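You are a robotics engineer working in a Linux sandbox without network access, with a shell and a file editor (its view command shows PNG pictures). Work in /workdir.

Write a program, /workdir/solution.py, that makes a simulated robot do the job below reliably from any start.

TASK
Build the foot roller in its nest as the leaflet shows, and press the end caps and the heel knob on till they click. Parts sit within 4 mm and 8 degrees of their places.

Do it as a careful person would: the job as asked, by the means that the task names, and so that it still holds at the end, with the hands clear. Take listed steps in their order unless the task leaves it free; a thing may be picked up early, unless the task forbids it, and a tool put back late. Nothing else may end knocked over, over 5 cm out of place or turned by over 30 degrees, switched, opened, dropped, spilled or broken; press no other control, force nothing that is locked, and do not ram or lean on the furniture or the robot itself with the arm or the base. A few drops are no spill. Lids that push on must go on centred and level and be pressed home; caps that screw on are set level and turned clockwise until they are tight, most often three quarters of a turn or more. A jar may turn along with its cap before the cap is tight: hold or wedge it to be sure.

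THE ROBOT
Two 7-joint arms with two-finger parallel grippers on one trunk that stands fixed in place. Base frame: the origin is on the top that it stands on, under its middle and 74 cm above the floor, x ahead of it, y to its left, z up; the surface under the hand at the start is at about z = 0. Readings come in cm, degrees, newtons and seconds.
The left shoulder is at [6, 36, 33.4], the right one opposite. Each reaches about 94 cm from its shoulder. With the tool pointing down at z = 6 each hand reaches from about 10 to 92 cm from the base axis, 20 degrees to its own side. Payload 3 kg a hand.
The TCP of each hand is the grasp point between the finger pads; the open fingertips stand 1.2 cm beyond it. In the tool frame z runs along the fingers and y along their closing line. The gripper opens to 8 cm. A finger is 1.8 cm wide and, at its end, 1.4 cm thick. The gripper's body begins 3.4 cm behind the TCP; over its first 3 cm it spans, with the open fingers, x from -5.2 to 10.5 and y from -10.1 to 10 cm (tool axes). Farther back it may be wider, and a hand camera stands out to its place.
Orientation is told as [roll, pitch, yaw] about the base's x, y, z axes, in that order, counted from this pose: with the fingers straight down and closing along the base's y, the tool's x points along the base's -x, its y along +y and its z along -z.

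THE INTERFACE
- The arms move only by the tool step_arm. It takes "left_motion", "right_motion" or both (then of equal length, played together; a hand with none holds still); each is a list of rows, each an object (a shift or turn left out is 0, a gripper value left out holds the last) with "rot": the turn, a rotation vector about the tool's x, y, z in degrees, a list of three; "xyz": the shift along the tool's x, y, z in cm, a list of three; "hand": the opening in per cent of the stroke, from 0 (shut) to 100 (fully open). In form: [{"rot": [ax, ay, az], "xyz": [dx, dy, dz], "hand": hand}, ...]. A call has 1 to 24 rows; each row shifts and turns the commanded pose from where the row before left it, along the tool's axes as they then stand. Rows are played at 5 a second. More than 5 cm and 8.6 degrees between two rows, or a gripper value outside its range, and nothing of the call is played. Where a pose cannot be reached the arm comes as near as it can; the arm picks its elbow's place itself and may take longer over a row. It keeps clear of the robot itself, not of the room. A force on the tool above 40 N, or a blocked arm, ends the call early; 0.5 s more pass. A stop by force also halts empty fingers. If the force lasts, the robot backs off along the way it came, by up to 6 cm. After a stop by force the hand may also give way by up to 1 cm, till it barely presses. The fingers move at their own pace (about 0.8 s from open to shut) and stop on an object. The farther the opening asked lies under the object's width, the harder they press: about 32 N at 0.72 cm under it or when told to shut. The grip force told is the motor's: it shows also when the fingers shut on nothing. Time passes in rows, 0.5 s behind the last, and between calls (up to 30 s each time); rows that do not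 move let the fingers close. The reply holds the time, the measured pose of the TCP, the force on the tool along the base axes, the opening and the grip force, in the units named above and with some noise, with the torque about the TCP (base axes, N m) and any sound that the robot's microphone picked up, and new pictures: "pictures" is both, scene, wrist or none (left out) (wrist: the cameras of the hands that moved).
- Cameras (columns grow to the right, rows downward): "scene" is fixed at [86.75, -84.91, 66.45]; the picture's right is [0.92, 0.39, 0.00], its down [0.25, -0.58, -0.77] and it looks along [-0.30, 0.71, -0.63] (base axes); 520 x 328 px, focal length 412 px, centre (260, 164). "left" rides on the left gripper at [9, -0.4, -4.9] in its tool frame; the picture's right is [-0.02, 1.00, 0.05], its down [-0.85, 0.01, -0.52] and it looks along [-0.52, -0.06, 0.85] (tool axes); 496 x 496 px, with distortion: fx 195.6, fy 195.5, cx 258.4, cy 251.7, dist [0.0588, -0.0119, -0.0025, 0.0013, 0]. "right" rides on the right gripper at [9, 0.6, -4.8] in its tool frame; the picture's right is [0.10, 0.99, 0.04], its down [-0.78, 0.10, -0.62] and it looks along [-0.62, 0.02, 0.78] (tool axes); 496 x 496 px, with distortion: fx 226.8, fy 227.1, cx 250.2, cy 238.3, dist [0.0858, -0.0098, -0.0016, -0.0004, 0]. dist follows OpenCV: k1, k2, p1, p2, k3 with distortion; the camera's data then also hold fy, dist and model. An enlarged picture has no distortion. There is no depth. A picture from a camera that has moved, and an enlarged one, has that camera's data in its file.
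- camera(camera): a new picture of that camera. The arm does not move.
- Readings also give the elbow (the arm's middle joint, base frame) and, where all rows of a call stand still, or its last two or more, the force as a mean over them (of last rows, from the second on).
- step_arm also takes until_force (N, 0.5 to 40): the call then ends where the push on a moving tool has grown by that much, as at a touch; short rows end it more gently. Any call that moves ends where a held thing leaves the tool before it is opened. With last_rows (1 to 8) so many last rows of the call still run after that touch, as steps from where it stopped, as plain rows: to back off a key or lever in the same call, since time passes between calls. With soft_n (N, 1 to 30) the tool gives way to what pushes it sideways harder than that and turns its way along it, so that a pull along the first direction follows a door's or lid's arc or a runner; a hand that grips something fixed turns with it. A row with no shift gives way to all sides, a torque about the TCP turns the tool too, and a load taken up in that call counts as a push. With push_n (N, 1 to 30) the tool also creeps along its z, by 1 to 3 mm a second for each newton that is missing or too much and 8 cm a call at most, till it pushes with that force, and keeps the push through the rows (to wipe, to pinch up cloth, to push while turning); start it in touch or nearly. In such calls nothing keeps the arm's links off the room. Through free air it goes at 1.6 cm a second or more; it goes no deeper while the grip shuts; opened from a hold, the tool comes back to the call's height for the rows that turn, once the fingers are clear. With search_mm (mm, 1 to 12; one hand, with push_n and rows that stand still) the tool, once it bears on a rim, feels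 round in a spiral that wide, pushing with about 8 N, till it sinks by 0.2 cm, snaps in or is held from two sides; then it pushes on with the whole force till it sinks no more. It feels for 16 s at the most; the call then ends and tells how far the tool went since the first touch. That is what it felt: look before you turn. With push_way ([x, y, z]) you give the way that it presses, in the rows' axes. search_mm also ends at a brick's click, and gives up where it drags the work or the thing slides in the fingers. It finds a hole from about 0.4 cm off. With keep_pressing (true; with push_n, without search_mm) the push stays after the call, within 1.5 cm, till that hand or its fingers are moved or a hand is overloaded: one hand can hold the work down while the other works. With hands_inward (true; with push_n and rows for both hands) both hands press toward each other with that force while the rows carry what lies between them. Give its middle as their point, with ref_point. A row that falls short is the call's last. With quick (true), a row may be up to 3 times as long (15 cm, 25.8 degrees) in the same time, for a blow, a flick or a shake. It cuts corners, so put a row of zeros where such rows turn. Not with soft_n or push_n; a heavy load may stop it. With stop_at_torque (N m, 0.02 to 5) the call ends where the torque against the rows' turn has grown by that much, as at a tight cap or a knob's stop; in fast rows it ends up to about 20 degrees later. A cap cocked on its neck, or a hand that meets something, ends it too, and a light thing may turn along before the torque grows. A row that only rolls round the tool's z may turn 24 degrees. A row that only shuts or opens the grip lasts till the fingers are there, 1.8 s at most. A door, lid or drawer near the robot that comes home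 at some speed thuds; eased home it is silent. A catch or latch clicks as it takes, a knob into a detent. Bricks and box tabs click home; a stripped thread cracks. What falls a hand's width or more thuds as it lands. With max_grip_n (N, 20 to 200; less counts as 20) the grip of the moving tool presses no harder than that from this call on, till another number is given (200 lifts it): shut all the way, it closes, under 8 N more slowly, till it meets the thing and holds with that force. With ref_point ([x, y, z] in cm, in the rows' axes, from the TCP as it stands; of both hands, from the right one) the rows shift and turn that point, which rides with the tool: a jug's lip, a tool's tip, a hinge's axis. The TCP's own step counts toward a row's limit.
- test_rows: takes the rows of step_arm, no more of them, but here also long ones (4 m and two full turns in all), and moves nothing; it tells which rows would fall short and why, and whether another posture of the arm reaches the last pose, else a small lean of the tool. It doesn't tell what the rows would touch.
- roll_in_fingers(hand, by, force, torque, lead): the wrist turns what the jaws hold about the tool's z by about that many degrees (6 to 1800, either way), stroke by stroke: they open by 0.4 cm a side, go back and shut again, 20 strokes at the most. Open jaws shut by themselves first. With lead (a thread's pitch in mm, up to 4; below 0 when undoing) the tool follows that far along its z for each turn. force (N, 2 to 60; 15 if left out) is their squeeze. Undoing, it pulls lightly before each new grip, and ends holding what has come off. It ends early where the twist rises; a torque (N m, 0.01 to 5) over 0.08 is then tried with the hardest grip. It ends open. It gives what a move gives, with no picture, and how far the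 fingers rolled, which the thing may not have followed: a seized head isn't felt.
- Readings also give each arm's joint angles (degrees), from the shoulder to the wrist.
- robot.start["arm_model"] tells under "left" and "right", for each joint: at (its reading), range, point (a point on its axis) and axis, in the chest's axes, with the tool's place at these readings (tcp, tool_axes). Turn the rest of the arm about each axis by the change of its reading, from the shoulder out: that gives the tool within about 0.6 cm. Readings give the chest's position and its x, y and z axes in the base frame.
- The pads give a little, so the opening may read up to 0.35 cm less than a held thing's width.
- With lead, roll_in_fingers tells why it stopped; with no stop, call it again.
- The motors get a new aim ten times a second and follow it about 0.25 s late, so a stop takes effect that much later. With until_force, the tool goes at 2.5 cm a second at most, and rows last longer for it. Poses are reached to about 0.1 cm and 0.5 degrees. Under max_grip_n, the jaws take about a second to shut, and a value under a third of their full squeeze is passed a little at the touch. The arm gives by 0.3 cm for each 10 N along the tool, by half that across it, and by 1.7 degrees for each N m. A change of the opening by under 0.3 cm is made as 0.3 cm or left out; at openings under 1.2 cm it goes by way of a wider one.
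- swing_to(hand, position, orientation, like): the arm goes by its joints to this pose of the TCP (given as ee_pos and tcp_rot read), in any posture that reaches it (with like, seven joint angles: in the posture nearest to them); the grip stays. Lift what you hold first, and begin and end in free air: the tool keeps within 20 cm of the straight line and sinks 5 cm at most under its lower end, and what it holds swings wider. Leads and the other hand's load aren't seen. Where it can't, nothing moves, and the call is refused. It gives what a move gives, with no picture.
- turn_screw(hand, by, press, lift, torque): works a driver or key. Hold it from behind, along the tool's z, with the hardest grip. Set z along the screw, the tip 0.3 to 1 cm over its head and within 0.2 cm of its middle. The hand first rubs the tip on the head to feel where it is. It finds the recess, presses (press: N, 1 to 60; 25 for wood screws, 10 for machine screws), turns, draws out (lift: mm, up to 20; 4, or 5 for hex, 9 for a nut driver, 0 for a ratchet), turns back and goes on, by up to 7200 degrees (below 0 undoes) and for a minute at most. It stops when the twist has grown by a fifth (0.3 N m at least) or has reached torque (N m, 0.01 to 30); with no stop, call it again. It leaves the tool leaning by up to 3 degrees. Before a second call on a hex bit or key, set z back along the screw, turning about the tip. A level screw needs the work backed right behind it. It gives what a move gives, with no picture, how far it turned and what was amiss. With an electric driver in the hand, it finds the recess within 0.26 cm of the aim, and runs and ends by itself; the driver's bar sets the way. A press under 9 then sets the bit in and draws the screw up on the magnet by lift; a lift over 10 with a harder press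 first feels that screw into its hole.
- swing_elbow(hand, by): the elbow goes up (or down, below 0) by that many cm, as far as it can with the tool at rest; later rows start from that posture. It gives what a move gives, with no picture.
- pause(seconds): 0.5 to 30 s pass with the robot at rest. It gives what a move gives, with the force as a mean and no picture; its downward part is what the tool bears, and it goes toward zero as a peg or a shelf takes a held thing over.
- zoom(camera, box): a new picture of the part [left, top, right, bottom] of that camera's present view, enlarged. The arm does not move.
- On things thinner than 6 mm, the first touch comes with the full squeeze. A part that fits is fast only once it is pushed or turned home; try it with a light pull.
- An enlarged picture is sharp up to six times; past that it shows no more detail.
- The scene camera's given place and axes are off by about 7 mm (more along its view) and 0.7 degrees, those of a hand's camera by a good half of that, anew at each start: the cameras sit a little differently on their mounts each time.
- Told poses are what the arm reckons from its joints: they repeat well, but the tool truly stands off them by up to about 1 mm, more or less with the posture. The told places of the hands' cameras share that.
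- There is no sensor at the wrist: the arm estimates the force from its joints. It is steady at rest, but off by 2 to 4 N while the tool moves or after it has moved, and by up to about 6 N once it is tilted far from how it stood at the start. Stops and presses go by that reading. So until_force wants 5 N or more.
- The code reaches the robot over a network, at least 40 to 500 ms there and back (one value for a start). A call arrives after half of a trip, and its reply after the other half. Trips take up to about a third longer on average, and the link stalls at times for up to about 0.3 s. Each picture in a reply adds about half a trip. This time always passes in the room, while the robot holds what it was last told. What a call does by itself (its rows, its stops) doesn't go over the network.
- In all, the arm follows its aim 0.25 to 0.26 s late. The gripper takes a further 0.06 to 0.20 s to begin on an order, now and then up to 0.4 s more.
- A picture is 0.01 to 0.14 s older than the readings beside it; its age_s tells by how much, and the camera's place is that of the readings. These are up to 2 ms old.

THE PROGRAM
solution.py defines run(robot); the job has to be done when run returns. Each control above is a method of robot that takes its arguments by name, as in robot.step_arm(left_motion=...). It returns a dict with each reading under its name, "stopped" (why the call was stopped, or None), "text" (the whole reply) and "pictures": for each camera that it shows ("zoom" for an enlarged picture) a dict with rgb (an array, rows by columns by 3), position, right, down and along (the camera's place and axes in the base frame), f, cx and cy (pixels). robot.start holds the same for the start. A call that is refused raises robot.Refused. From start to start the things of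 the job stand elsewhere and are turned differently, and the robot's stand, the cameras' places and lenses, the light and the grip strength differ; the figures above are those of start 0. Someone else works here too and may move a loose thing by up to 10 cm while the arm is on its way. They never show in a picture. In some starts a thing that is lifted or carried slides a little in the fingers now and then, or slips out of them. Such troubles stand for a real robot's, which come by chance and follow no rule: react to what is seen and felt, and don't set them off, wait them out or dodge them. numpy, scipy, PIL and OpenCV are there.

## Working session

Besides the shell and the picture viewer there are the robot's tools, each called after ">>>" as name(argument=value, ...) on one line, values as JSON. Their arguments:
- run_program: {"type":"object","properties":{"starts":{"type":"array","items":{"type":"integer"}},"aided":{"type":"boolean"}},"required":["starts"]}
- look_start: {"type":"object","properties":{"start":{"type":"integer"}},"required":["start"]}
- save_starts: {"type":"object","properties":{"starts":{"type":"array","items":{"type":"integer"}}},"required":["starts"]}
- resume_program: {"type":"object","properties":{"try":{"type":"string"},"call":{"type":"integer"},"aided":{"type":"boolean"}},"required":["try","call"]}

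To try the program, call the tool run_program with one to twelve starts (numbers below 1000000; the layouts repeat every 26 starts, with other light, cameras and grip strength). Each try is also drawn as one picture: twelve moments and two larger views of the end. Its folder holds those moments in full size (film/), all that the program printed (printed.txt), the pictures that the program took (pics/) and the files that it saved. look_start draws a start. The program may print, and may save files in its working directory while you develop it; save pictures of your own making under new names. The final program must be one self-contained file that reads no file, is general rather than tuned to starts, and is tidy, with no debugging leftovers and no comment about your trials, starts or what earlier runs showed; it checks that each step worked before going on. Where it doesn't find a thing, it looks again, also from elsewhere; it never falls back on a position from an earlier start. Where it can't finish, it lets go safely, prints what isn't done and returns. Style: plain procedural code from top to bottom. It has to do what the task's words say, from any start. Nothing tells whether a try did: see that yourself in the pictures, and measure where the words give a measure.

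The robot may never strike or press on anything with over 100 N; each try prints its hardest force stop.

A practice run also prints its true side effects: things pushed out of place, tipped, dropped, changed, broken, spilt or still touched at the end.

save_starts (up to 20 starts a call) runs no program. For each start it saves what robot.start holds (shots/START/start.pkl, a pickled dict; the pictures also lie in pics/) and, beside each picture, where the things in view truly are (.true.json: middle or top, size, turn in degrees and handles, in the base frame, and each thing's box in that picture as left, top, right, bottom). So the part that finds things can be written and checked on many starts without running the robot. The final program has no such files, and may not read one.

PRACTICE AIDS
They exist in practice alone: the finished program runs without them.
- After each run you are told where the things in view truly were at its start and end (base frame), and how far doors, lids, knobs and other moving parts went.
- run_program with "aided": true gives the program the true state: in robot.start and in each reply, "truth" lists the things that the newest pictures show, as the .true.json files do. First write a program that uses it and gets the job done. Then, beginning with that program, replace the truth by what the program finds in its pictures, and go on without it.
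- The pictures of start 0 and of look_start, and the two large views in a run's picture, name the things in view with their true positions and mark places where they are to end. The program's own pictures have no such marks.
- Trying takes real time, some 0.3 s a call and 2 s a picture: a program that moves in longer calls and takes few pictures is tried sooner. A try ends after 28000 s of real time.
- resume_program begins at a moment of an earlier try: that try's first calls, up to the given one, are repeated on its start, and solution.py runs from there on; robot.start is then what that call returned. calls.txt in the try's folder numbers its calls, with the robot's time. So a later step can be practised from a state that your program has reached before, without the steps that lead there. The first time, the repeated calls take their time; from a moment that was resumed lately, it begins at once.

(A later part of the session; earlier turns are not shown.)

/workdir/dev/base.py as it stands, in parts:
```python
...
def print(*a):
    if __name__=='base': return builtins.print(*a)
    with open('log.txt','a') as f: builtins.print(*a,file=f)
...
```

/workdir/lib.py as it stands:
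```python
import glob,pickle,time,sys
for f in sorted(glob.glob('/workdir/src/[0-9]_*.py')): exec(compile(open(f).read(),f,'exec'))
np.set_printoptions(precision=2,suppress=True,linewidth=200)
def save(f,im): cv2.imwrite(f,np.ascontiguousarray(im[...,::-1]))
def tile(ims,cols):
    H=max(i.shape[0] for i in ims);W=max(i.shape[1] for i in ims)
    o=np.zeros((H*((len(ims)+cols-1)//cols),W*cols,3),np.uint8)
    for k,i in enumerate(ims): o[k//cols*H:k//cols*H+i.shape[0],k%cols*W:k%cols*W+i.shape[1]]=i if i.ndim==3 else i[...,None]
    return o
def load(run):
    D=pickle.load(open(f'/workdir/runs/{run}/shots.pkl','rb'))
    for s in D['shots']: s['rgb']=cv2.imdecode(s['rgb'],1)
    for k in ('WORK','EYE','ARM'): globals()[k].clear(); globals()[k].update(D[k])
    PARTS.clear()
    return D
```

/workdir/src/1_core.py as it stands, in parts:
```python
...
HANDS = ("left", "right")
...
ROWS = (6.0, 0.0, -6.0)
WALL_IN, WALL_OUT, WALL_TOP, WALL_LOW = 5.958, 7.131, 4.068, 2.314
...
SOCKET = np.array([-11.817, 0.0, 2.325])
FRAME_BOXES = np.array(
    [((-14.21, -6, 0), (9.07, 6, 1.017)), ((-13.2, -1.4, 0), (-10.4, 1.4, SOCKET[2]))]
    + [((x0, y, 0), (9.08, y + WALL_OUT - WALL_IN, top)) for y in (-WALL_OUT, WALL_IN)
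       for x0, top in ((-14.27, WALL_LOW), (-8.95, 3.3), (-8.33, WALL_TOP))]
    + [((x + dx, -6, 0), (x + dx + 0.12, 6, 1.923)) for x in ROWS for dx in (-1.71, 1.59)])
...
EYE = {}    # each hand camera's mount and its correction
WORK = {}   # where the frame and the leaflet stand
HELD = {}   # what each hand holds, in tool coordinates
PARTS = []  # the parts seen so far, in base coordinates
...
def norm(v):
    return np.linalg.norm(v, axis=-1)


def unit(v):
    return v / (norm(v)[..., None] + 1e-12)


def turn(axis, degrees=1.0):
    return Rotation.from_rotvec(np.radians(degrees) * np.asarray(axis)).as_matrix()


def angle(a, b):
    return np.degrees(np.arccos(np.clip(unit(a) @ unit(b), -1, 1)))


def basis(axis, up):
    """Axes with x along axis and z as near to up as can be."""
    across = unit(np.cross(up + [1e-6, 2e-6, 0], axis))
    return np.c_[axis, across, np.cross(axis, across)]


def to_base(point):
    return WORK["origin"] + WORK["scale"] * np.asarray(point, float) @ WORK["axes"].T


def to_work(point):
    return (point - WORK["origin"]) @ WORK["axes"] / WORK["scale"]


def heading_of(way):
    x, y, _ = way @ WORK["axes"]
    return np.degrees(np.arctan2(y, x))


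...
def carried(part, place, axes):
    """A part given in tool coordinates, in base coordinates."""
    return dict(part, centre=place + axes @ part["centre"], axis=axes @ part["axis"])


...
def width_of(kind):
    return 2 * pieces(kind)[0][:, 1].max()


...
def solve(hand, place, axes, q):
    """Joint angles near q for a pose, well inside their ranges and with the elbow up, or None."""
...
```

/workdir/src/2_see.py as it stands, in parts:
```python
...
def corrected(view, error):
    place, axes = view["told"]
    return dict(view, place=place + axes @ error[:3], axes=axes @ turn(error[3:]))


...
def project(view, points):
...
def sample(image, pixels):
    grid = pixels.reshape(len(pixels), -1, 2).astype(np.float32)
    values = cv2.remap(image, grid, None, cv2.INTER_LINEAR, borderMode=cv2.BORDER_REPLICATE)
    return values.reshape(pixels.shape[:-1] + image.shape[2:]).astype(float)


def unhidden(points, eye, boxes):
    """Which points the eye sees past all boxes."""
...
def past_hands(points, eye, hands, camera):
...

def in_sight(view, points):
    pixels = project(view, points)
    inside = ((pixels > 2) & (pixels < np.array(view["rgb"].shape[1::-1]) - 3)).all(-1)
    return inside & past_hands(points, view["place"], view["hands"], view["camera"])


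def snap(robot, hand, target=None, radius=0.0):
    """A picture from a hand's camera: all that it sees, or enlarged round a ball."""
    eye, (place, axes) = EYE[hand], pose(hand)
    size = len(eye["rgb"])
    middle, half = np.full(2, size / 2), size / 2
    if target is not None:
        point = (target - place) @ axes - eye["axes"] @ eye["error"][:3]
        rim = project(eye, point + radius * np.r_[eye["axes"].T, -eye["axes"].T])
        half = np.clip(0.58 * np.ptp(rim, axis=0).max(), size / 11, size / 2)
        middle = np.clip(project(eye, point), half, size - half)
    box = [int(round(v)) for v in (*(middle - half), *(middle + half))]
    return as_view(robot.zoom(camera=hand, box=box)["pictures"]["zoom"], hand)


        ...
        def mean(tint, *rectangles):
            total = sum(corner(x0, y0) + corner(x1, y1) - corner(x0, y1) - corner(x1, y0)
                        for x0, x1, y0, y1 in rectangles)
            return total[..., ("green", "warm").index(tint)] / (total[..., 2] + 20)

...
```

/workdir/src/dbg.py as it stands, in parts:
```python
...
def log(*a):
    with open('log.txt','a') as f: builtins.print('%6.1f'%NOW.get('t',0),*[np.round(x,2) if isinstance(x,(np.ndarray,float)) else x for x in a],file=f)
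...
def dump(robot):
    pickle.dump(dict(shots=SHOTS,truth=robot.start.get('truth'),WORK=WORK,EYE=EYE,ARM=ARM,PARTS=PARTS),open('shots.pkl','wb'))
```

View /workdir/v/a.png

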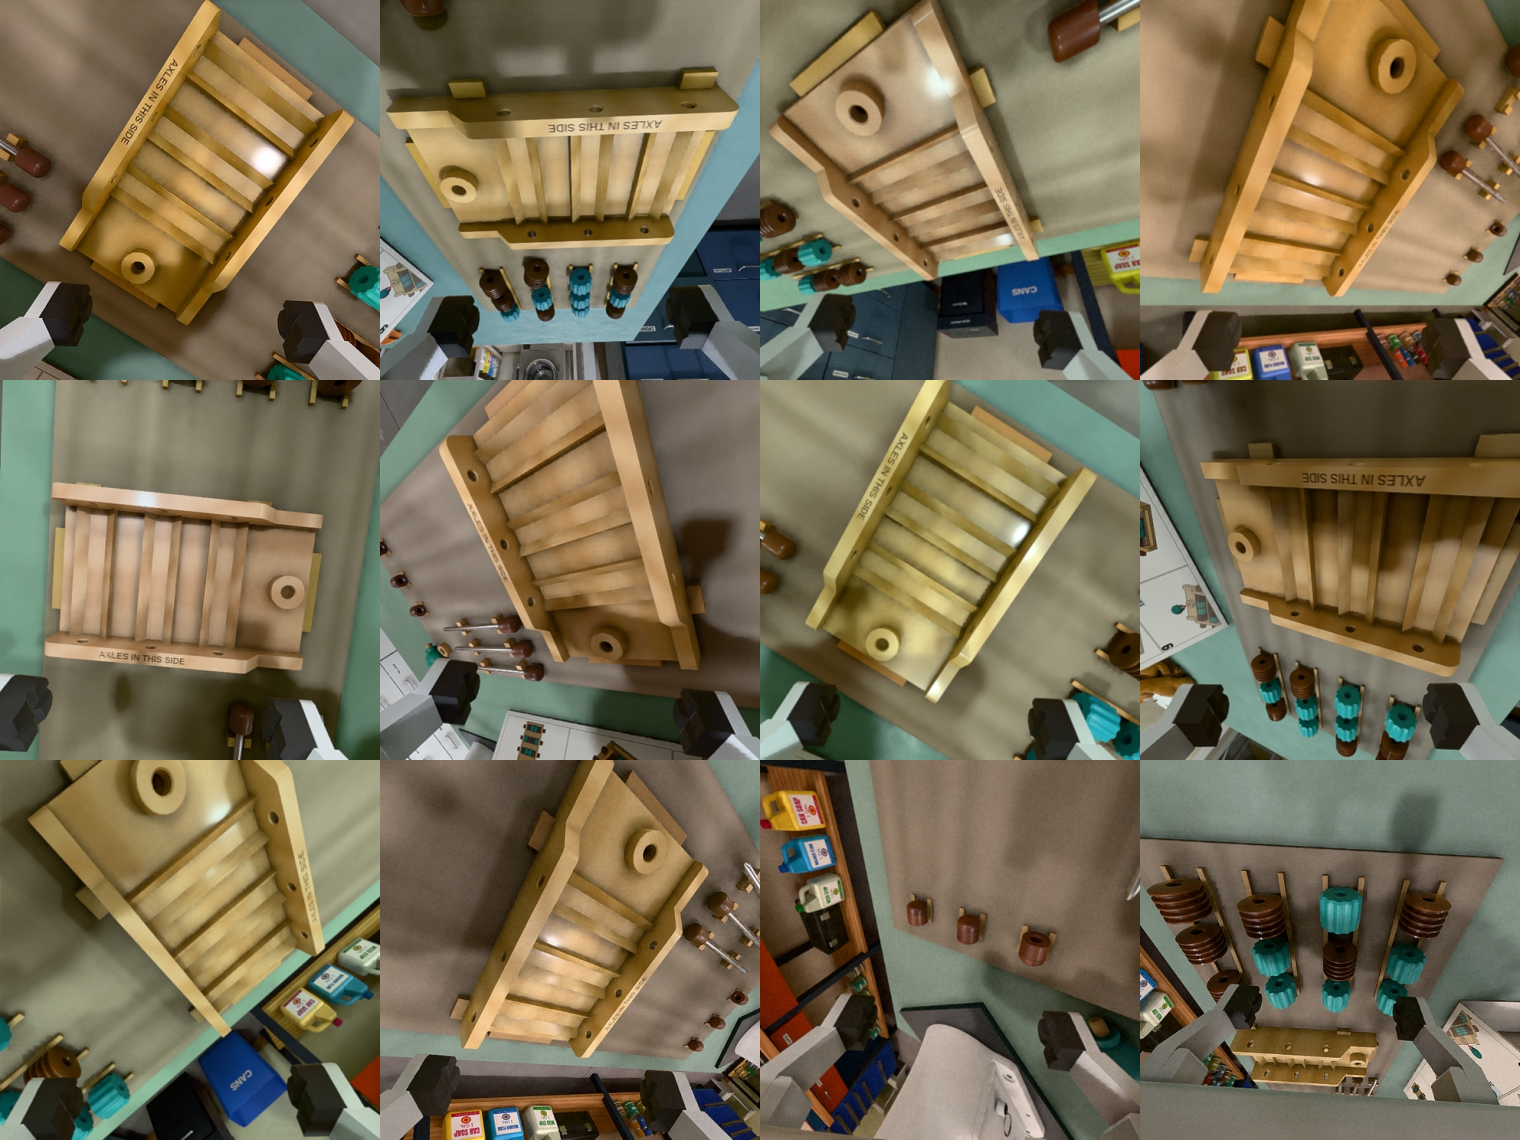

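```bash
cd /workdir && python3 - <<'EOF'
s=open('src/2_see.py').read()
s=s.replace('''rim = project(eye, point + radius * np.r_[eye["axes"].T, -eye["axes"].T])
        half = np.clip(0.58 *''','''across = basis(unit(point - eye["place"]), X).T[1:]
        rim = project(eye, point + radius * np.r_[across, -across])
        half = np.clip(0.5 *''')
open('src/2_see.py','w').write(s)
EOF
cat > src/3_frame.py <<'EOF'
def line_marks(a, b, count):
    """Points along an edge, each with the edge's direction."""
    points = np.linspace(a, b, count)
    return np.c_[points, np.tile(unit(points[1] - points[0]), (count, 1))]


def frame_marks():
    marks = [line_marks((x, -5, 1.017), (x, 5, 1.017), 10) for x in (-14.21, 9.068)]
    for side in (-1, 1):
        marks.append(line_marks((-6, side * WALL_OUT, 0), (4.5, side * WALL_OUT, 0), 8))
        for y in (side * WALL_IN, side * WALL_OUT):
            marks += [line_marks((-7.5, y, WALL_TOP), (7.5, y, WALL_TOP), 16),
                      line_marks((-13.4, y, WALL_LOW), (-10.4, y, WALL_LOW), 5),
                      line_marks((-9.57, y, 2.665), (-8.8, y, 3.542), 3),
                      line_marks((9.084, y, 0.8), (9.084, y, 2.8), 3),
                      line_marks((-14.269, y, 0.5), (-14.269, y, 1.5), 2)]
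        for x, (dx, z) in product(ROWS, ((0.756, 1.017), (1.653, 1.923))):
            marks.append(line_marks((x + side * dx, -4.5, z), (x + side * dx, 4.5, z), 6))
    ring = np.array([turn(Z, degrees)[:, :2].T.ravel() for degrees in range(0, 360, 20)])
    marks += [np.c_[SOCKET + radius * ring[:, :3], ring[:, 3:]] for radius in (0.605, 1.525)]
    return np.vstack(marks)


def pad_marks(view):
    """The outer and the lower edge of the black pads of the hand that took the picture."""
    place, axes, width = view["hands"][view["camera"]]
    y = width / 2
    marks = np.vstack([line_marks((0.87, side * (y + y0), z0), (0.87, side * (y + y1), z1), 3)
                       for side in (-1, 1) for y0, z0, y1, z1 in ((0.96, -0.3, 0.96, 0.6), (0.3, 1, 0.75, 1))])
    return place + marks[:, :3] @ axes.T, marks[:, 3:] @ axes.T


def marks_in_sight(view):
    marks = frame_marks()
    marks = marks[unhidden(marks[:, :3], to_work(view["place"]), FRAME_BOXES)]
    points = to_base(marks[:, :3])
    clear = in_sight(view, points)
    for part in PARTS + [carried(load, *view["hands"][hand][:2]) for hand, load in HELD.items()]:
        miss = norm(np.cross(unit(points - view["place"]), part["centre"] - view["place"]))
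        clear &= miss > 0.7 * width_of(part["kind"])
    return points[clear], marks[clear, 3:] @ WORK["axes"].T


def with_normals(view, points, ways):
    pixels = project(view, points)
    return pixels, unit(project(view, points + 0.01 * ways) - pixels)[:, ::-1] * [1, -1]


def contrast(slope):
    grey = slope.mean(-1)
    return np.hypot(grey, 2 * norm(slope - grey[..., None]))


def match_edges(view, points, ways, span):
    """For each point, the nearest strong edge within span: which have one, where, and its normal."""
    pixels, normals = with_normals(view, points, ways)
    far = max(2.0, span * view["f"] / np.median(norm(points - view["place"])))
    steps = np.arange(-far - 2, far + 2, 0.25)
    lines = pixels[:, None] + steps[:, None] * normals[:, None]
    beside = (normals[:, ::-1] * [1.5, -1.5])[:, None]
    colours = np.mean([sample(view["rgb"], lines + i * beside) for i in (-1, 0, 1)], 0)
    strength = contrast(4 * gaussian_filter1d(colours, 3.2, axis=1, order=1))
    peaks = (strength >= np.roll(strength, 1, 1)) & (strength > np.roll(strength, -1, 1))
    score = strength * peaks * np.exp(-(steps / far) ** 2) * (abs(steps) < far + 1)
    return score.max(1) > 2, lines[np.arange(len(lines)), score.argmax(1)], normals


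def moved_frame(points, change):
    """Frame points after a shift, a turn and a change of scale."""
    return WORK["origin"] + change[:3] + (1 + change[4]) * (points - WORK["origin"]) @ turn(Z, change[3]).T


def seek_frame(view):
    """The change of the frame's pose, within some centimetres, that best lays its edges on the picture."""
    points, ways = marks_in_sight(view)
    _, normals = with_normals(view, points, ways)
    sight = WORK["origin"] - view["place"]
    blur = 0.1 * view["f"] / norm(sight)
    image = np.log(view["rgb"] + np.float32(20))
    down, right = [gaussian_filter(image, (1.2, 1.2, 0), order=order) for order in ((1, 0, 0), (0, 1, 0))]
    maps = np.array([gaussian_filter(np.tanh(25 * contrast(np.cos(t) * right + np.sin(t) * down)), blur)
                     for t in np.arange(8) * np.pi / 8])
    maps -= np.roll(maps, 4, 0)
    facing = np.round(np.arctan2(normals[:, 1], normals[:, 0]) * 8 / np.pi).astype(int) % 8
    shifts = np.array(list(product(np.arange(-4.5, 4.6, 0.25), np.arange(-4.5, 4.6, 0.25), [0])))
    found = []
    for yaw, depth in product(np.arange(-4.5, 5, 1.5), np.arange(-0.1, 0.11, 0.04)):
        change = np.r_[depth * sight, yaw, 0]
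        pixels = project(view, moved_frame(points, change) + shifts[:, None])
        pixels = pixels.round().astype(int).clip(0, len(image) - 1)
        score = maps[facing, pixels[..., 1], pixels[..., 0]].mean(1)
        found.append((score.max(), change + np.r_[shifts[score.argmax()], 0, 0]))
    return max(found, key=lambda fit: fit[0])[1]


def fit_frame(views, doubt, spans, seek=False):
    """Fits the frame's pose and scale and both cameras' errors, each within its doubt, to the edges.

    Returns the share of the frame's edges that the pictures show where they then should be.
    """
    doubt, share = np.array(doubt, float), 0.0
    for span in spans:
        matches = []
        for view in views:
            view = corrected(view, EYE[view["camera"]]["error"])
            points, ways = marks_in_sight(view)
            if len(points) < 25:
                continue
            change = seek_frame(view) if seek else np.zeros(5)
            matches.append((view, True, points, *match_edges(view, moved_frame(points, change), ways, span)))
            if doubt[5:].any() and not seek:
                points, ways = pad_marks(view)
                matches.append((view, False, points, *match_edges(view, points, ways, span)))
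        if not matches:
            return 0.0

        def unpack(free):
            change = np.zeros(17)
            change[np.flatnonzero(doubt)] = free * doubt[doubt > 0]
            return change[:5], dict(zip(HANDS, change[5:].reshape(2, 6)))

        def misses(free):
            change, errors = unpack(free)
            out = []
            for view, on_frame, points, found, pixels, normals in matches:
                view = corrected(view, EYE[view["camera"]]["error"] + errors[view["camera"]])
                miss = project(view, moved_frame(points, change) if on_frame else points) - pixels
                out.append((miss * normals).sum(1)[found] * 20 / view["f"])
            return np.r_[np.concatenate(out), np.repeat(free, 16) * 0.02]

        fit = least_squares(misses, np.zeros(np.count_nonzero(doubt)), loss="cauchy", f_scale=span / 3, max_nfev=25)
        change, errors = unpack(fit.x)
        WORK.update(origin=WORK["origin"] + change[:3], axes=turn(Z, change[3]) @ WORK["axes"],
                    scale=WORK["scale"] * (1 + change[4]))
        for hand in HANDS:
            EYE[hand]["error"] = EYE[hand]["error"] + errors[hand]
        share = (abs(fit.fun[:-16 * len(fit.x)]) < 0.08).sum() / sum(len(match[2]) for match in matches)
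        seek = False
    return share


EOF
cat > t.py <<'EOF'
exec(open('lib.py').read())
CAL={}
for k,n in enumerate((78,79,80,81,83,84,85,86,87,88)):
    D=load(f'014_start{n}');V=[s for s in D['shots'] if s['tag']=='frame'];t=time.time();o=WORK['origin']
    sh=fit_frame(V,[3,3,1,3,.04]+[.5]*12,(.5,.35,.25,.15,.12),True)
    ax=[t for t in D['truth'] if t['name']=='roller axle'];ro=[t for t in D['truth'] if t['name'].endswith('roller')]
    print(n,round(sh,2),WORK['origin']-o,round(WORK['scale'],3),round(ax[0]['size'][2]/WORK['scale'],2),EYE['left']['error'],EYE['right']['error'],to_work(np.mean([a['centre'] for a in ax[:2]],0)),round(to_work(np.mean([a['centre'] for a in ro],0))[2],2),round(time.time()-t))
    CAL[n]=pickle.dumps((WORK,EYE))
    W0=dict(WORK);d=[];pm=[]
    for v in V:
        s=fit_frame([v],[.3,.3,.05,.5],(.25,.12));d.append(np.r_[WORK['origin']-W0['origin'],heading_of(W0['axes'][:,0]),s]);WORK.update(W0)
        v=corrected(v,EYE[v['camera']]['error']);p,w=pad_marks(v);f,px,nn=match_edges(v,p,w,.1);pm.append(np.where(f,((project(v,p)-px)*nn).sum(1)*10/v['f'],np.nan))
    d=np.array(d);print('     per view sd',d.std(0)[:4],'max',abs(d).max(0)[:4],'min share',d[:,4].min().round(2),'pads',np.nanmedian(pm[:6],0)[1::3],np.nanmedian(pm[6:],0)[1::3])
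pickle.dump(CAL,open('dev/cal14.pkl','wb'))
EOF
python3 t.py 2>&1 | grep -v -i warn
```

```text
  d=np.array(d);print('     per view sd',d.std(0)[:4],'max',abs(d).max(0)[:4],'min share',d[:,4].min().round(2),'pads',np.nanmedian(pm[:6],0)[1::3],np.nanmedian(pm[6:],0)[1::3])
78 0.93 [ 0.01 -0.12  0.26] 0.972 17.79 [-0.47  0.05 -0.48 -0.3   0.41 -0.51] [ 0.07 -0.05 -0.32 -0.22 -0.46 -0.01] [-11.17  20.81   1.38] 1.79 14
     per view sd [0.02 0.05 0.01 0.09] max [0.04 0.11 0.03 0.15] min share 0.85 pads [-0.01 -0.02  0.01  0.01] [ 0.03 -0.   -0.01 -0.02]
79 0.94 [-0.8  -0.03 -0.15] 0.959 17.94 [ 0.07  0.16 -0.25 -0.11  0.07 -0.33] [-0.16  0.03 -0.83  0.11  0.28 -0.5 ] [-11.13  20.89   1.2 ] 1.72 13
     per view sd [0.04 0.01 0.02 0.03] max [0.11 0.01 0.03 0.07] min share 0.93 pads [-0.   -0.    0.01 -0.01] [ 0.05 -0.04 -0.   -0.01]
80 0.93 [ 2.09 -0.57  0.18] 0.96 17.82 [ 0.26 -0.06  0.03 -0.19  0.38 -0.21] [ 0.06 -0.12 -0.39  0.13 -0.02 -0.21] [-11.23  20.8    1.27] 1.79 12
     per view sd [0.04 0.03 0.02 0.02] max [0.08 0.07 0.05 0.05] min share 0.95 pads [ 0.   -0.03  0.03  0.03] [ 0.    0.03 -0.02 -0.04]
81 0.94 [-0.28 -0.14  0.01] 0.999 17.81 [ 0.24 -0.22  0.17 -0.   -0.23 -0.27] [-0.47  0.04  0.15 -0.21  0.04 -0.13] [-11.25  20.79   1.19] 1.69 13
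     per view sd [0.02 0.03 0.02 0.04] max [0.04 0.05 0.04 0.11] min share 0.93 pads [ 0.04  0.02 -0.   -0.01] [ 0.   -0.02  0.01  0.01]
83 0.87 [-0.01  1.43 -0.38] 0.953 17.83 [-0.01 -0.02  0.21 -0.41  0.14  0.38] [ 0.28 -0.04 -0.12  0.18  0.04  0.28] [-11.34  20.78   1.24] 1.7 13
     per view sd [0.05 0.03 0.03 0.08] max [0.12 0.07 0.04 0.21] min share 0.93 pads [-0.11 -0.01  0.    0.04] [ 0.01  0.03 -0.01 -0.02]
84 0.96 [ 0.69 -0.15 -0.11] 1.02 17.84 [-0.31  0.41  0.08 -0.13  0.29 -0.15] [-0.3   0.23 -0.12 -0.16  0.62 -0.05] [-11.24  20.81   1.29] 1.78 11
     per view sd [0.01 0.03 0.01 0.05] max [0.02 0.04 0.03 0.07] min share 0.93 pads [ 0.01 -0.01  0.    0.01] [ 0.02  0.02 -0.    0.  ]
85 0.96 [ 1.25  0.94 -0.53] 0.999 17.82 [-0.34 -0.18 -0.09 -0.34  0.27 -0.21] [ 0.17 -0.17 -0.14 -0.11  0.22 -0.38] [-11.13  20.81   1.23] 1.73 12
     per view sd [0.02 0.03 0.02 0.04] max [0.03 0.04 0.05 0.08] min share 0.93 pads [-0.   -0.01  0.    0.01] [ 0.02 -0.02  0.02 -0.01]
86 0.9 [-0.25  0.23 -0.23] 0.998 17.63 [ 0.25 -0.22  0.16  0.24  0.44 -0.5 ] [0.12 0.01 0.31 0.37 0.26 0.01] [-11.2   20.59   1.23] 1.64 11
     per view sd [0.02 0.04 0.02 0.08] max [0.03 0.1  0.04 0.14] min share 0.92 pads [ 0.   -0.11  0.01 -0.01] [-0.    0.09  0.01 -0.06]
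87 0.95 [ 3.38  2.79 -0.23] 1.02 17.84 [-0.09 -0.18 -0.02 -0.03  0.63  0.07] [ 0.18 -0.04  0.18 -0.52  0.54 -0.23] [-11.27  20.78   1.3 ] 1.79 11
     per view sd [0.02 0.03 0.02 0.12] max [0.03 0.04 0.04 0.21] min share 0.91 pads [ 0.02 -0.   -0.    0.02] [ 0.01 -0.02  0.   -0.01]
88 0.96 [-1.84  1.   -0.53] 1.011 17.9 [-0.23 -0.26 -0.3  -0.47  0.04  0.18] [ 0.15 -0.43 -0.44 -0.11  0.04 -0.03] [-11.24  20.84   1.31] 1.76 12
     per view sd [0.02 0.02 0.02 0.02] max [0.05 0.03 0.04 0.04] min share 0.92 pads [ 0.02 -0.01 -0.   -0.  ] [ 0.01 -0.    0.   -0.01]
```

```bash
cd /workdir && python3 - <<'EOF'
s=open('src/3_frame.py').read()
a=s.index('def fit_frame');
s=s[:a]+'''def robust_fit(misses, start, doubt, tolerance, weights):
    """Values that make the misses small, outliers aside, and that stay near 0 within their doubt."""
    values, free = np.array(start, float), np.flatnonzero(doubt)
    pull = 1 / np.array(doubt, float)[free] ** 2
    for _ in range(3):
        miss = misses(values)
        slopes = np.array([(misses(values + nudge) - miss) / 1e-4 for nudge in 1e-4 * np.eye(len(values))[free]])
        step = np.zeros(len(free))
        for _ in range(6):
            rest = miss + step @ slopes
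            trust = weights / (1 + (rest / max(tolerance, 1.5 * np.median(abs(rest)))) ** 2)
            step -= np.linalg.solve((slopes * trust) @ slopes.T + np.diag(pull),
                                    (slopes * trust) @ rest + pull * (values[free] + step))
        values[free] += step
    return values


def fit_frame(views, doubt, spans, seek=False, eyes=False):
    """Fits the frame's pose and scale to its edges; with eyes, also the errors of the hands' cameras.

    Returns the share of the edges that the pictures show where they then should be.
    """
    share = 0.0
    for span in spans:
        matches = []
        for view in views:
            view = corrected(view, EYE[view["camera"]]["error"])
            points, ways = marks_in_sight(view)
            if len(points) < 25:
                continue
            guess = moved_frame(points, seek_frame(view)) if seek else points
            matches.append((view, True, points, *match_edges(view, guess, ways, span)))
            if eyes and not seek:
                points, ways = pad_marks(view)
                matches.append((view, False, points, *match_edges(view, points, ways, span)))
        if not matches:
            return 0.0

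        def misses(change):
            errors, out = dict(zip(HANDS, change[5:].reshape(2, 6))), []
            for view, on_frame, points, _, pixels, normals in matches:
                view = corrected(view, EYE[view["camera"]]["error"] + errors[view["camera"]])
                miss = project(view, moved_frame(points, change) if on_frame else points) - pixels
                out.append((miss * normals).sum(1) * (20 if on_frame else 10) / view["f"])
            return np.concatenate(out)

        weights = np.concatenate([found * (50 if on_frame else 2000) for _, on_frame, _, found, _, _ in matches])
        change = robust_fit(misses, np.zeros(17), [*doubt] + [0.5 * eyes] * 12, span / 3, weights)
        share = np.mean((abs(misses(change)) < 0.1) & (weights > 0))
        WORK.update(origin=WORK["origin"] + change[:3], axes=turn(Z, change[3]) @ WORK["axes"],
                    scale=WORK["scale"] * (1 + change[4]))
        for hand, error in zip(HANDS, change[5:].reshape(2, 6)):
            EYE[hand]["error"] = EYE[hand]["error"] + error
        seek = False
    return share


'''
open('src/3_frame.py','w').write(s)
s=open('t.py').read().replace('[3,3,1,3,.04]+[.5]*12,(.5,.35,.25,.15,.12),True','[3,3,1,3,.04],(.5,.35,.25,.2,.15),True,True').replace('[.3,.3,.05,.5]','[.3,.3,.05,.5,0]')
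open('t.py','w').write(s)
EOF
sed -i '/least_squares/d' src/1_core.py; python3 -W ignore t.py
```

```text
78 0.97 [ 0.01 -0.13  0.26] 0.972 17.79 [-0.45  0.04 -0.46 -0.3   0.36 -0.45] [ 0.08 -0.06 -0.35 -0.26 -0.51  0.09] [-11.21  20.8    1.38] 1.79 11
     per view sd [0.02 0.04 0.03 0.1 ] max [0.04 0.09 0.04 0.16] min share 0.94 pads [-0.   -0.    0.01  0.  ] [ 0.    0.   -0.01 -0.01]
79 0.97 [-0.79 -0.04 -0.16] 0.96 17.92 [ 0.1   0.15 -0.25 -0.12 -0.06 -0.17] [-0.13  0.   -0.85  0.04  0.18 -0.27] [-11.21  20.84   1.2 ] 1.73 12
     per view sd [0.04 0.01 0.01 0.04] max [0.1  0.01 0.03 0.09] min share 0.96 pads [-0.    0.01  0.01 -0.  ] [ 0.01 -0.01 -0.   -0.  ]
80 0.97 [ 2.09 -0.57  0.19] 0.959 17.82 [ 0.24 -0.07  0.07 -0.19  0.42 -0.21] [ 0.09 -0.11 -0.43  0.11 -0.07 -0.17] [-11.24  20.8    1.26] 1.78 12
     per view sd [0.03 0.03 0.04 0.04] max [0.05 0.04 0.07 0.08] min share 0.97 pads [-0.   -0.    0.01  0.01] [ 0.    0.01  0.   -0.02]
81 0.97 [-0.27 -0.13  0.01] 1.0 17.8 [ 0.2  -0.24  0.13 -0.06 -0.11 -0.31] [-0.49  0.03  0.16 -0.23  0.09 -0.16] [-11.22  20.79   1.19] 1.69 12
     per view sd [0.02 0.03 0.03 0.04] max [0.03 0.05 0.06 0.07] min share 0.93 pads [ 0.01  0.01 -0.01 -0.  ] [-0.   -0.    0.   -0.02]
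83 0.93 [-0.02  1.43 -0.38] 0.953 17.84 [-0.03 -0.02  0.25 -0.39  0.21  0.17] [ 0.24 -0.03 -0.15  0.18  0.16  0.14] [-11.26  20.82   1.24] 1.7 12
     per view sd [0.05 0.03 0.05 0.07] max [0.11 0.07 0.07 0.2 ] min share 0.96 pads [-0.11 -0.    0.01  0.  ] [ 0.01  0.   -0.   -0.01]
84 0.98 [ 0.69 -0.15 -0.11] 1.02 17.84 [-0.34  0.4   0.09 -0.15  0.38 -0.22] [-0.34  0.23 -0.14 -0.16  0.73 -0.12] [-11.2   20.82   1.29] 1.78 11
     per view sd [0.01 0.03 0.01 0.05] max [0.02 0.04 0.03 0.07] min share 0.94 pads [ 0.01 -0.   -0.    0.01] [ 0.    0.01 -0.01  0.  ]
85 0.98 [ 1.25  0.94 -0.53] 0.998 17.83 [-0.34 -0.19 -0.07 -0.35  0.26 -0.21] [ 0.15 -0.18 -0.13 -0.13  0.27 -0.32] [-11.14  20.82   1.23] 1.73 12
     per view sd [0.02 0.03 0.02 0.06] max [0.04 0.04 0.05 0.08] min share 0.95 pads [ 0.  0.  0. -0.] [ 0.   -0.01 -0.   -0.  ]
86 0.97 [-0.27  0.23 -0.23] 0.989 17.8 [ 0.18 -0.37  0.39 -0.05  0.64 -0.76] [ 0.09 -0.15  0.5   0.08  0.4  -0.09] [-11.21  20.83   1.25] 1.65 12
     per view sd [0.01 0.04 0.02 0.04] max [0.03 0.07 0.03 0.07] min share 0.93 pads [ 0.    0.02 -0.    0.01] [ 0.   -0.01 -0.   -0.  ]
87 0.97 [ 3.38  2.79 -0.23] 1.02 17.85 [-0.09 -0.2  -0.02 -0.06  0.64  0.05] [ 0.19 -0.04  0.18 -0.51  0.52 -0.14] [-11.29  20.78   1.3 ] 1.79 12
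     per view sd [0.02 0.04 0.02 0.07] max [0.04 0.05 0.04 0.14] min share 0.92 pads [ 0.    0.01 -0.    0.01] [ 0.   -0.01  0.   -0.  ]
88 0.98 [-1.84  1.   -0.53] 1.012 17.89 [-0.25 -0.29 -0.3  -0.54  0.08  0.16] [ 0.14 -0.43 -0.45 -0.11  0.07 -0.03] [-11.23  20.83   1.31] 1.76 12
     per view sd [0.03 0.02 0.02 0.03] max [0.05 0.03 0.03 0.05] min share 0.95 pads [0.01 0.   0.01 0.  ] [-0.   -0.01 -0.   -0.01]
```

```bash
cd /workdir && python3 - <<'EOF'
s=open('src/3_frame.py').read()
s=s.replace("return score.max(1) > 2, lines","return (score.max(1) > 2) & in_picture(view, pixels), lines")
open('src/3_frame.py','w').write(s)
s=open('src/2_see.py').read()
s=s.replace('''def in_sight(view, points):
    pixels = project(view, points)
    inside = ((pixels > 2) & (pixels < np.array(view["rgb"].shape[1::-1]) - 3)).all(-1)
    return inside & past_hands(points, view["place"], view["hands"], view["camera"])
''','''def in_picture(view, pixels):
    return ((pixels > 2) & (pixels < np.array(view["rgb"].shape[1::-1]) - 3)).all(-1)


def in_sight(view, points):
    return in_picture(view, project(view, points)) & past_hands(points, view["place"], view["hands"], view["camera"])
''')
open('src/2_see.py','w').write(s)
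EOF
python3 -W ignore t.py | grep -A1 ^83; cp t.py dev/t_cal.py; cat >> lib.py <<'EOF'
def load14(n):
    D=load(f'014_start{n}');W,E=pickle.loads(pickle.load(open('/workdir/dev/cal14.pkl','rb'))[n]);WORK.update(W);EYE.update(E)
    D['shots']=[corrected(s,EYE[s['camera']]['error']) if s['camera'] in EYE else s for s in D['shots']]
    return D
N14=(78,79,80,81,83,84,85,86,87,88)
EOF
rm v/a.png v/b.png; cat > t.py <<'EOF'
exec(open('lib.py').read())
ims=[];im2=[]
for k,n in enumerate(N14):
    S=load14(n)['shots'];g=lambda tag,i:cv2.resize([s for s in S if s['tag']==tag][i]['rgb'],(310,310),interpolation=cv2.INTER_AREA)
    ims+=[g('caps',k%2),g('axles' if k%2 else 'rollers',k//2%2)]
    im2+=[cv2.resize(g('cap',k%6),(250,250)),cv2.resize(g('roller',k%4),(250,250))]
save('v/a.png',tile(ims,5));save('v/b.png',tile(im2,5))
EOF
python3 t.py
```

```text
83 0.92 [-0.02  1.43 -0.38] 0.953 17.83 [-0.03 -0.03  0.25 -0.4   0.22  0.18] [ 0.24 -0.03 -0.15  0.18  0.16  0.14] [-11.26  20.81   1.24] 1.71 10
     per view sd [0.05 0.03 0.05 0.07] max [0.11 0.07 0.07 0.2 ] min share 0.96 pads [ nan 0.   0.01 0.  ] [ 0.01  0.   -0.   -0.01]
```

View /workdir/v/a.png

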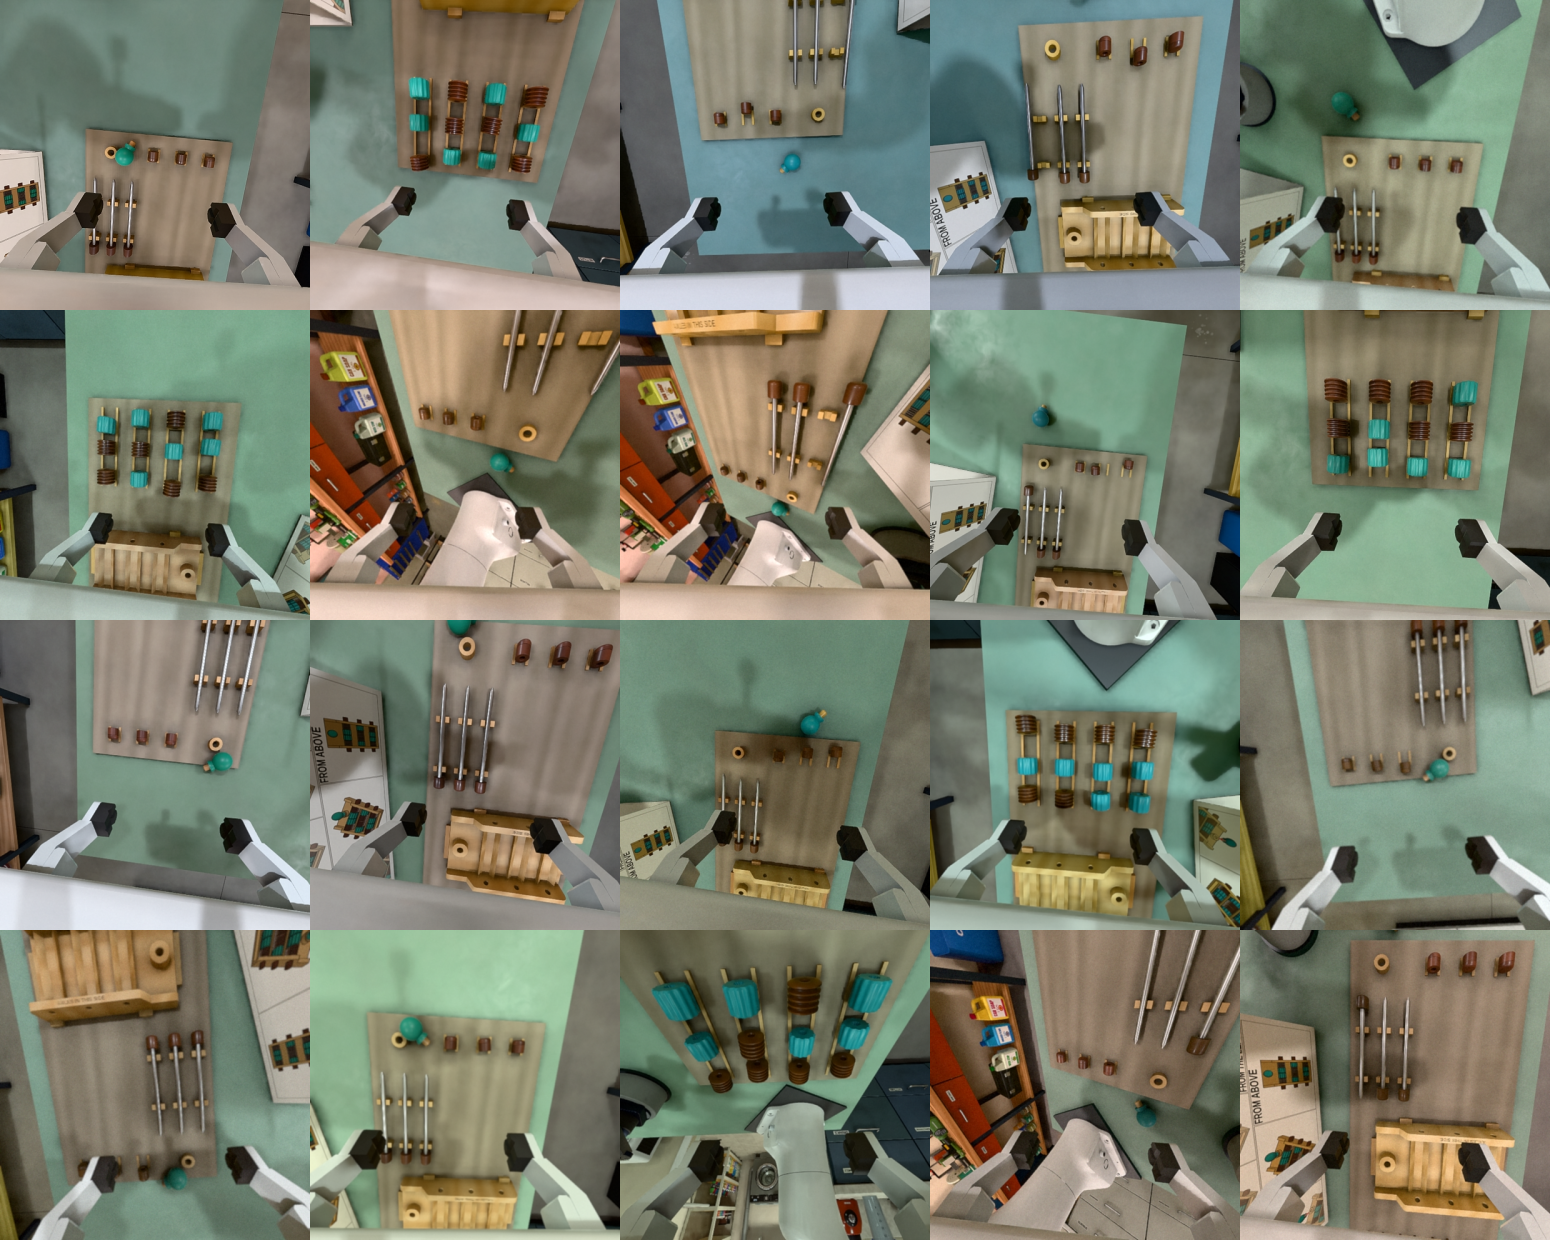

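View /workdir/v/b.png

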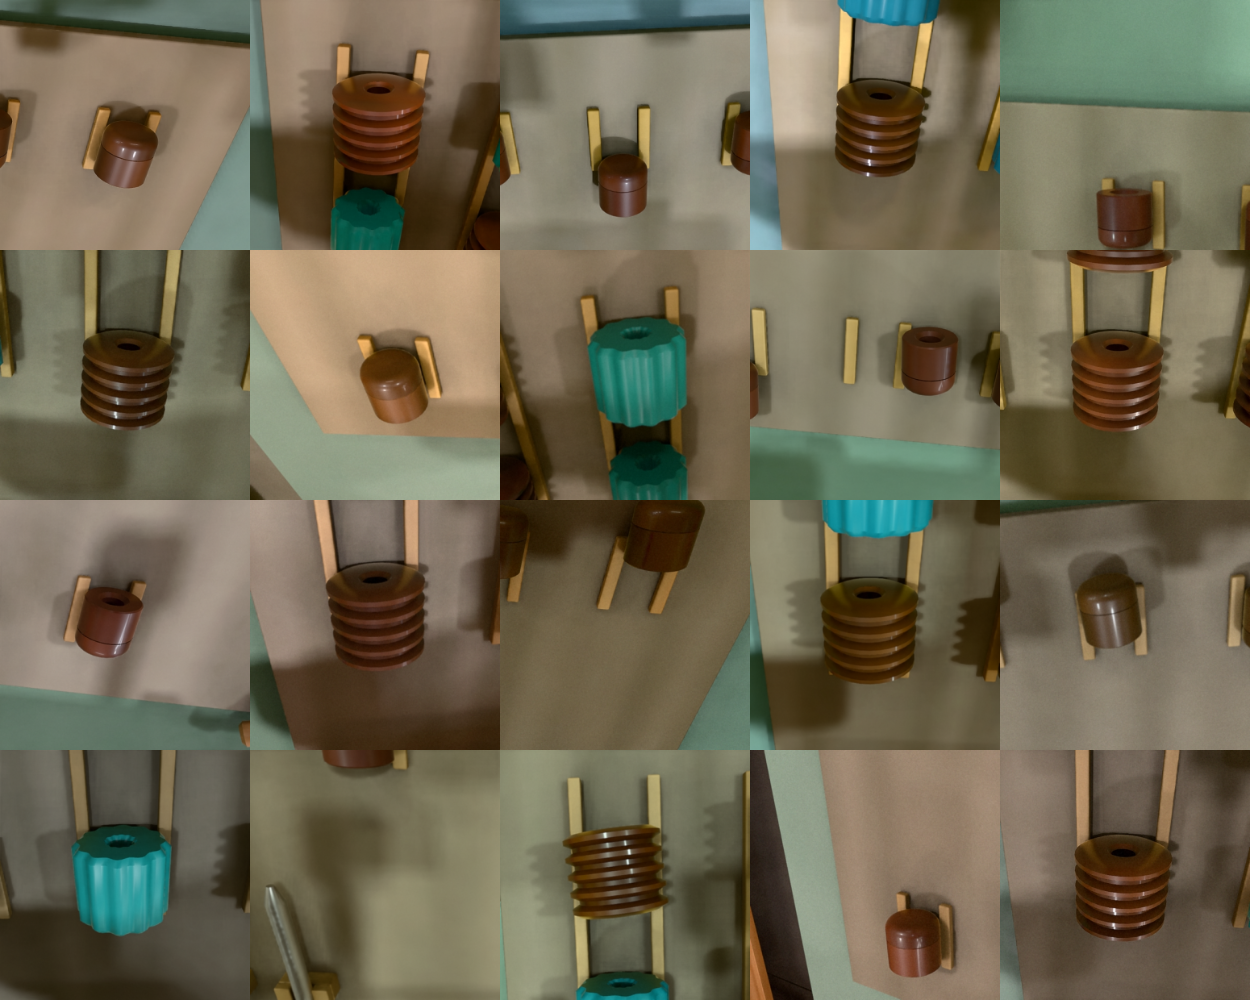

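```bash
cd /workdir && ls src && rm -f v/a.png; cat > t.py <<'EOF'
exec(open('lib.py').read())
rng=np.random.default_rng(0)
def board_pts(k): 
    P=np.c_[rng.uniform(-19,10.5,k),rng.uniform(-36,38,k),np.zeros(k)];return P
F={k:[] for k in('brown','teal','board','wood','table','near')}
for n in N14:
    D=load14(n);T=D['truth']
    for v in D['shots']:
        if v['tag'] in('start','scene','fingers'): continue
        im=np.log(v['rgb']+np.float32(6))
        get=lambda P:sample(im,project(v,P))[in_sight(v,P)]
        P=board_pts(6000);b=get(to_base(P[abs(P[:,1])>9]))
        if len(b)<10: continue
        ref=np.median(b,0)
        F['board'].append(get(to_base(P[(P[:,0]>-5)&(P[:,1]>13)&(P[:,1]<30)]))[:60]-ref)
        F['wood'].append(get(to_base(P[(abs(P[:,0]+2)<10)&(abs(P[:,1])<6)]+Z))[:60]-ref)
        F['table'].append(get(to_base(P[abs(P[:,1])>34]*[1,1.2,0]))[:30]-ref)
        for t in T:
            if t['name']=='roller axle' or v['tag']=='frame' or angle(v['place']-t['centre'],Z)>40: continue
            F['teal' if 'teal' in t['name'] else 'brown'].append(get(np.array(t['centre'])+unit(rng.normal(size=(60 if 'cap' in t['name'] else 15,3)))*.38*t['size'][0])-ref)
            if 'cap' in t['name']: F['near'].append(get(np.array(t['centre'])+unit(np.cross(v['place']-t['centre'],rng.normal(size=(100,3))))*1.9)-ref)
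F={k:np.vstack(v) for k,v in F.items()}
M=np.array([[1,-1,0],[0,1,-1],[0,1,0.]])
for k,v in F.items(): print(k,len(v),*['%s %s'%(nm,np.percentile(v@m,[5,25,50,75,95])) for nm,m in zip(('R-G','G-B','G'),M)])
from scipy.optimize import minimize
for pos in('brown','teal'):
    def L(w): return sum((3 if k==pos else 1)*np.logaddexp(0,(-1 if k==pos else 1)*(v@M.T@w[:3]+w[3])).mean() for k,v in F.items())
    w=minimize(L,np.zeros(4)).x;print(pos,w,{k:round(float(((v@M.T@w[:3]+w[3])>0).mean()),3) for k,v in F.items()})
EOF
python3 t.py
```

```text
1_core.py
2_see.py
3_frame.py
dbg.py
e7.py
brown 5075 R-G [0.12 0.29 0.42 0.53 0.67] G-B [-0.12  0.06  0.34  0.76  1.28] G [-1.54 -1.1  -0.81 -0.53 -0.13]
teal 1956 R-G [-2.02 -1.4  -1.11 -0.91 -0.7 ] G-B [-0.31 -0.21 -0.15 -0.12 -0.04] G [-0.38  0.05  0.25  0.43  0.62]
board 10577 R-G [-0.03 -0.01 -0.    0.    0.03] G-B [-0.04 -0.02 -0.01  0.    0.04] G [-0.13  0.01  0.06  0.12  0.22]
wood 9823 R-G [0.04 0.1  0.14 0.19 0.3 ] G-B [0.02 0.15 0.26 0.44 1.16] G [-0.66 -0.15  0.11  0.28  0.5 ]
table 5133 R-G [-0.58 -0.32 -0.28 -0.25 -0.11] G-B [-0.2  -0.12 -0.06 -0.02  0.07] G [-0.53 -0.02  0.19  0.35  0.5 ]
near 5092 R-G [-0.05 -0.01  0.    0.01  0.1 ] G-B [-0.04 -0.02 -0.    0.02  0.21] G [-0.41 -0.12 -0.04  0.03  0.15]
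brown [22.25 -6.09 -4.32 -3.73] {'brown': 0.938, 'teal': 0.0, 'board': 0.003, 'wood': 0.098, 'table': 0.027, 'near': 0.012}
teal [-9.79 -7.25  3.22 -7.25] {'brown': 0.0, 'teal': 0.993, 'board': 0.0, 'wood': 0.0, 'table': 0.047, 'near': 0.0}
```

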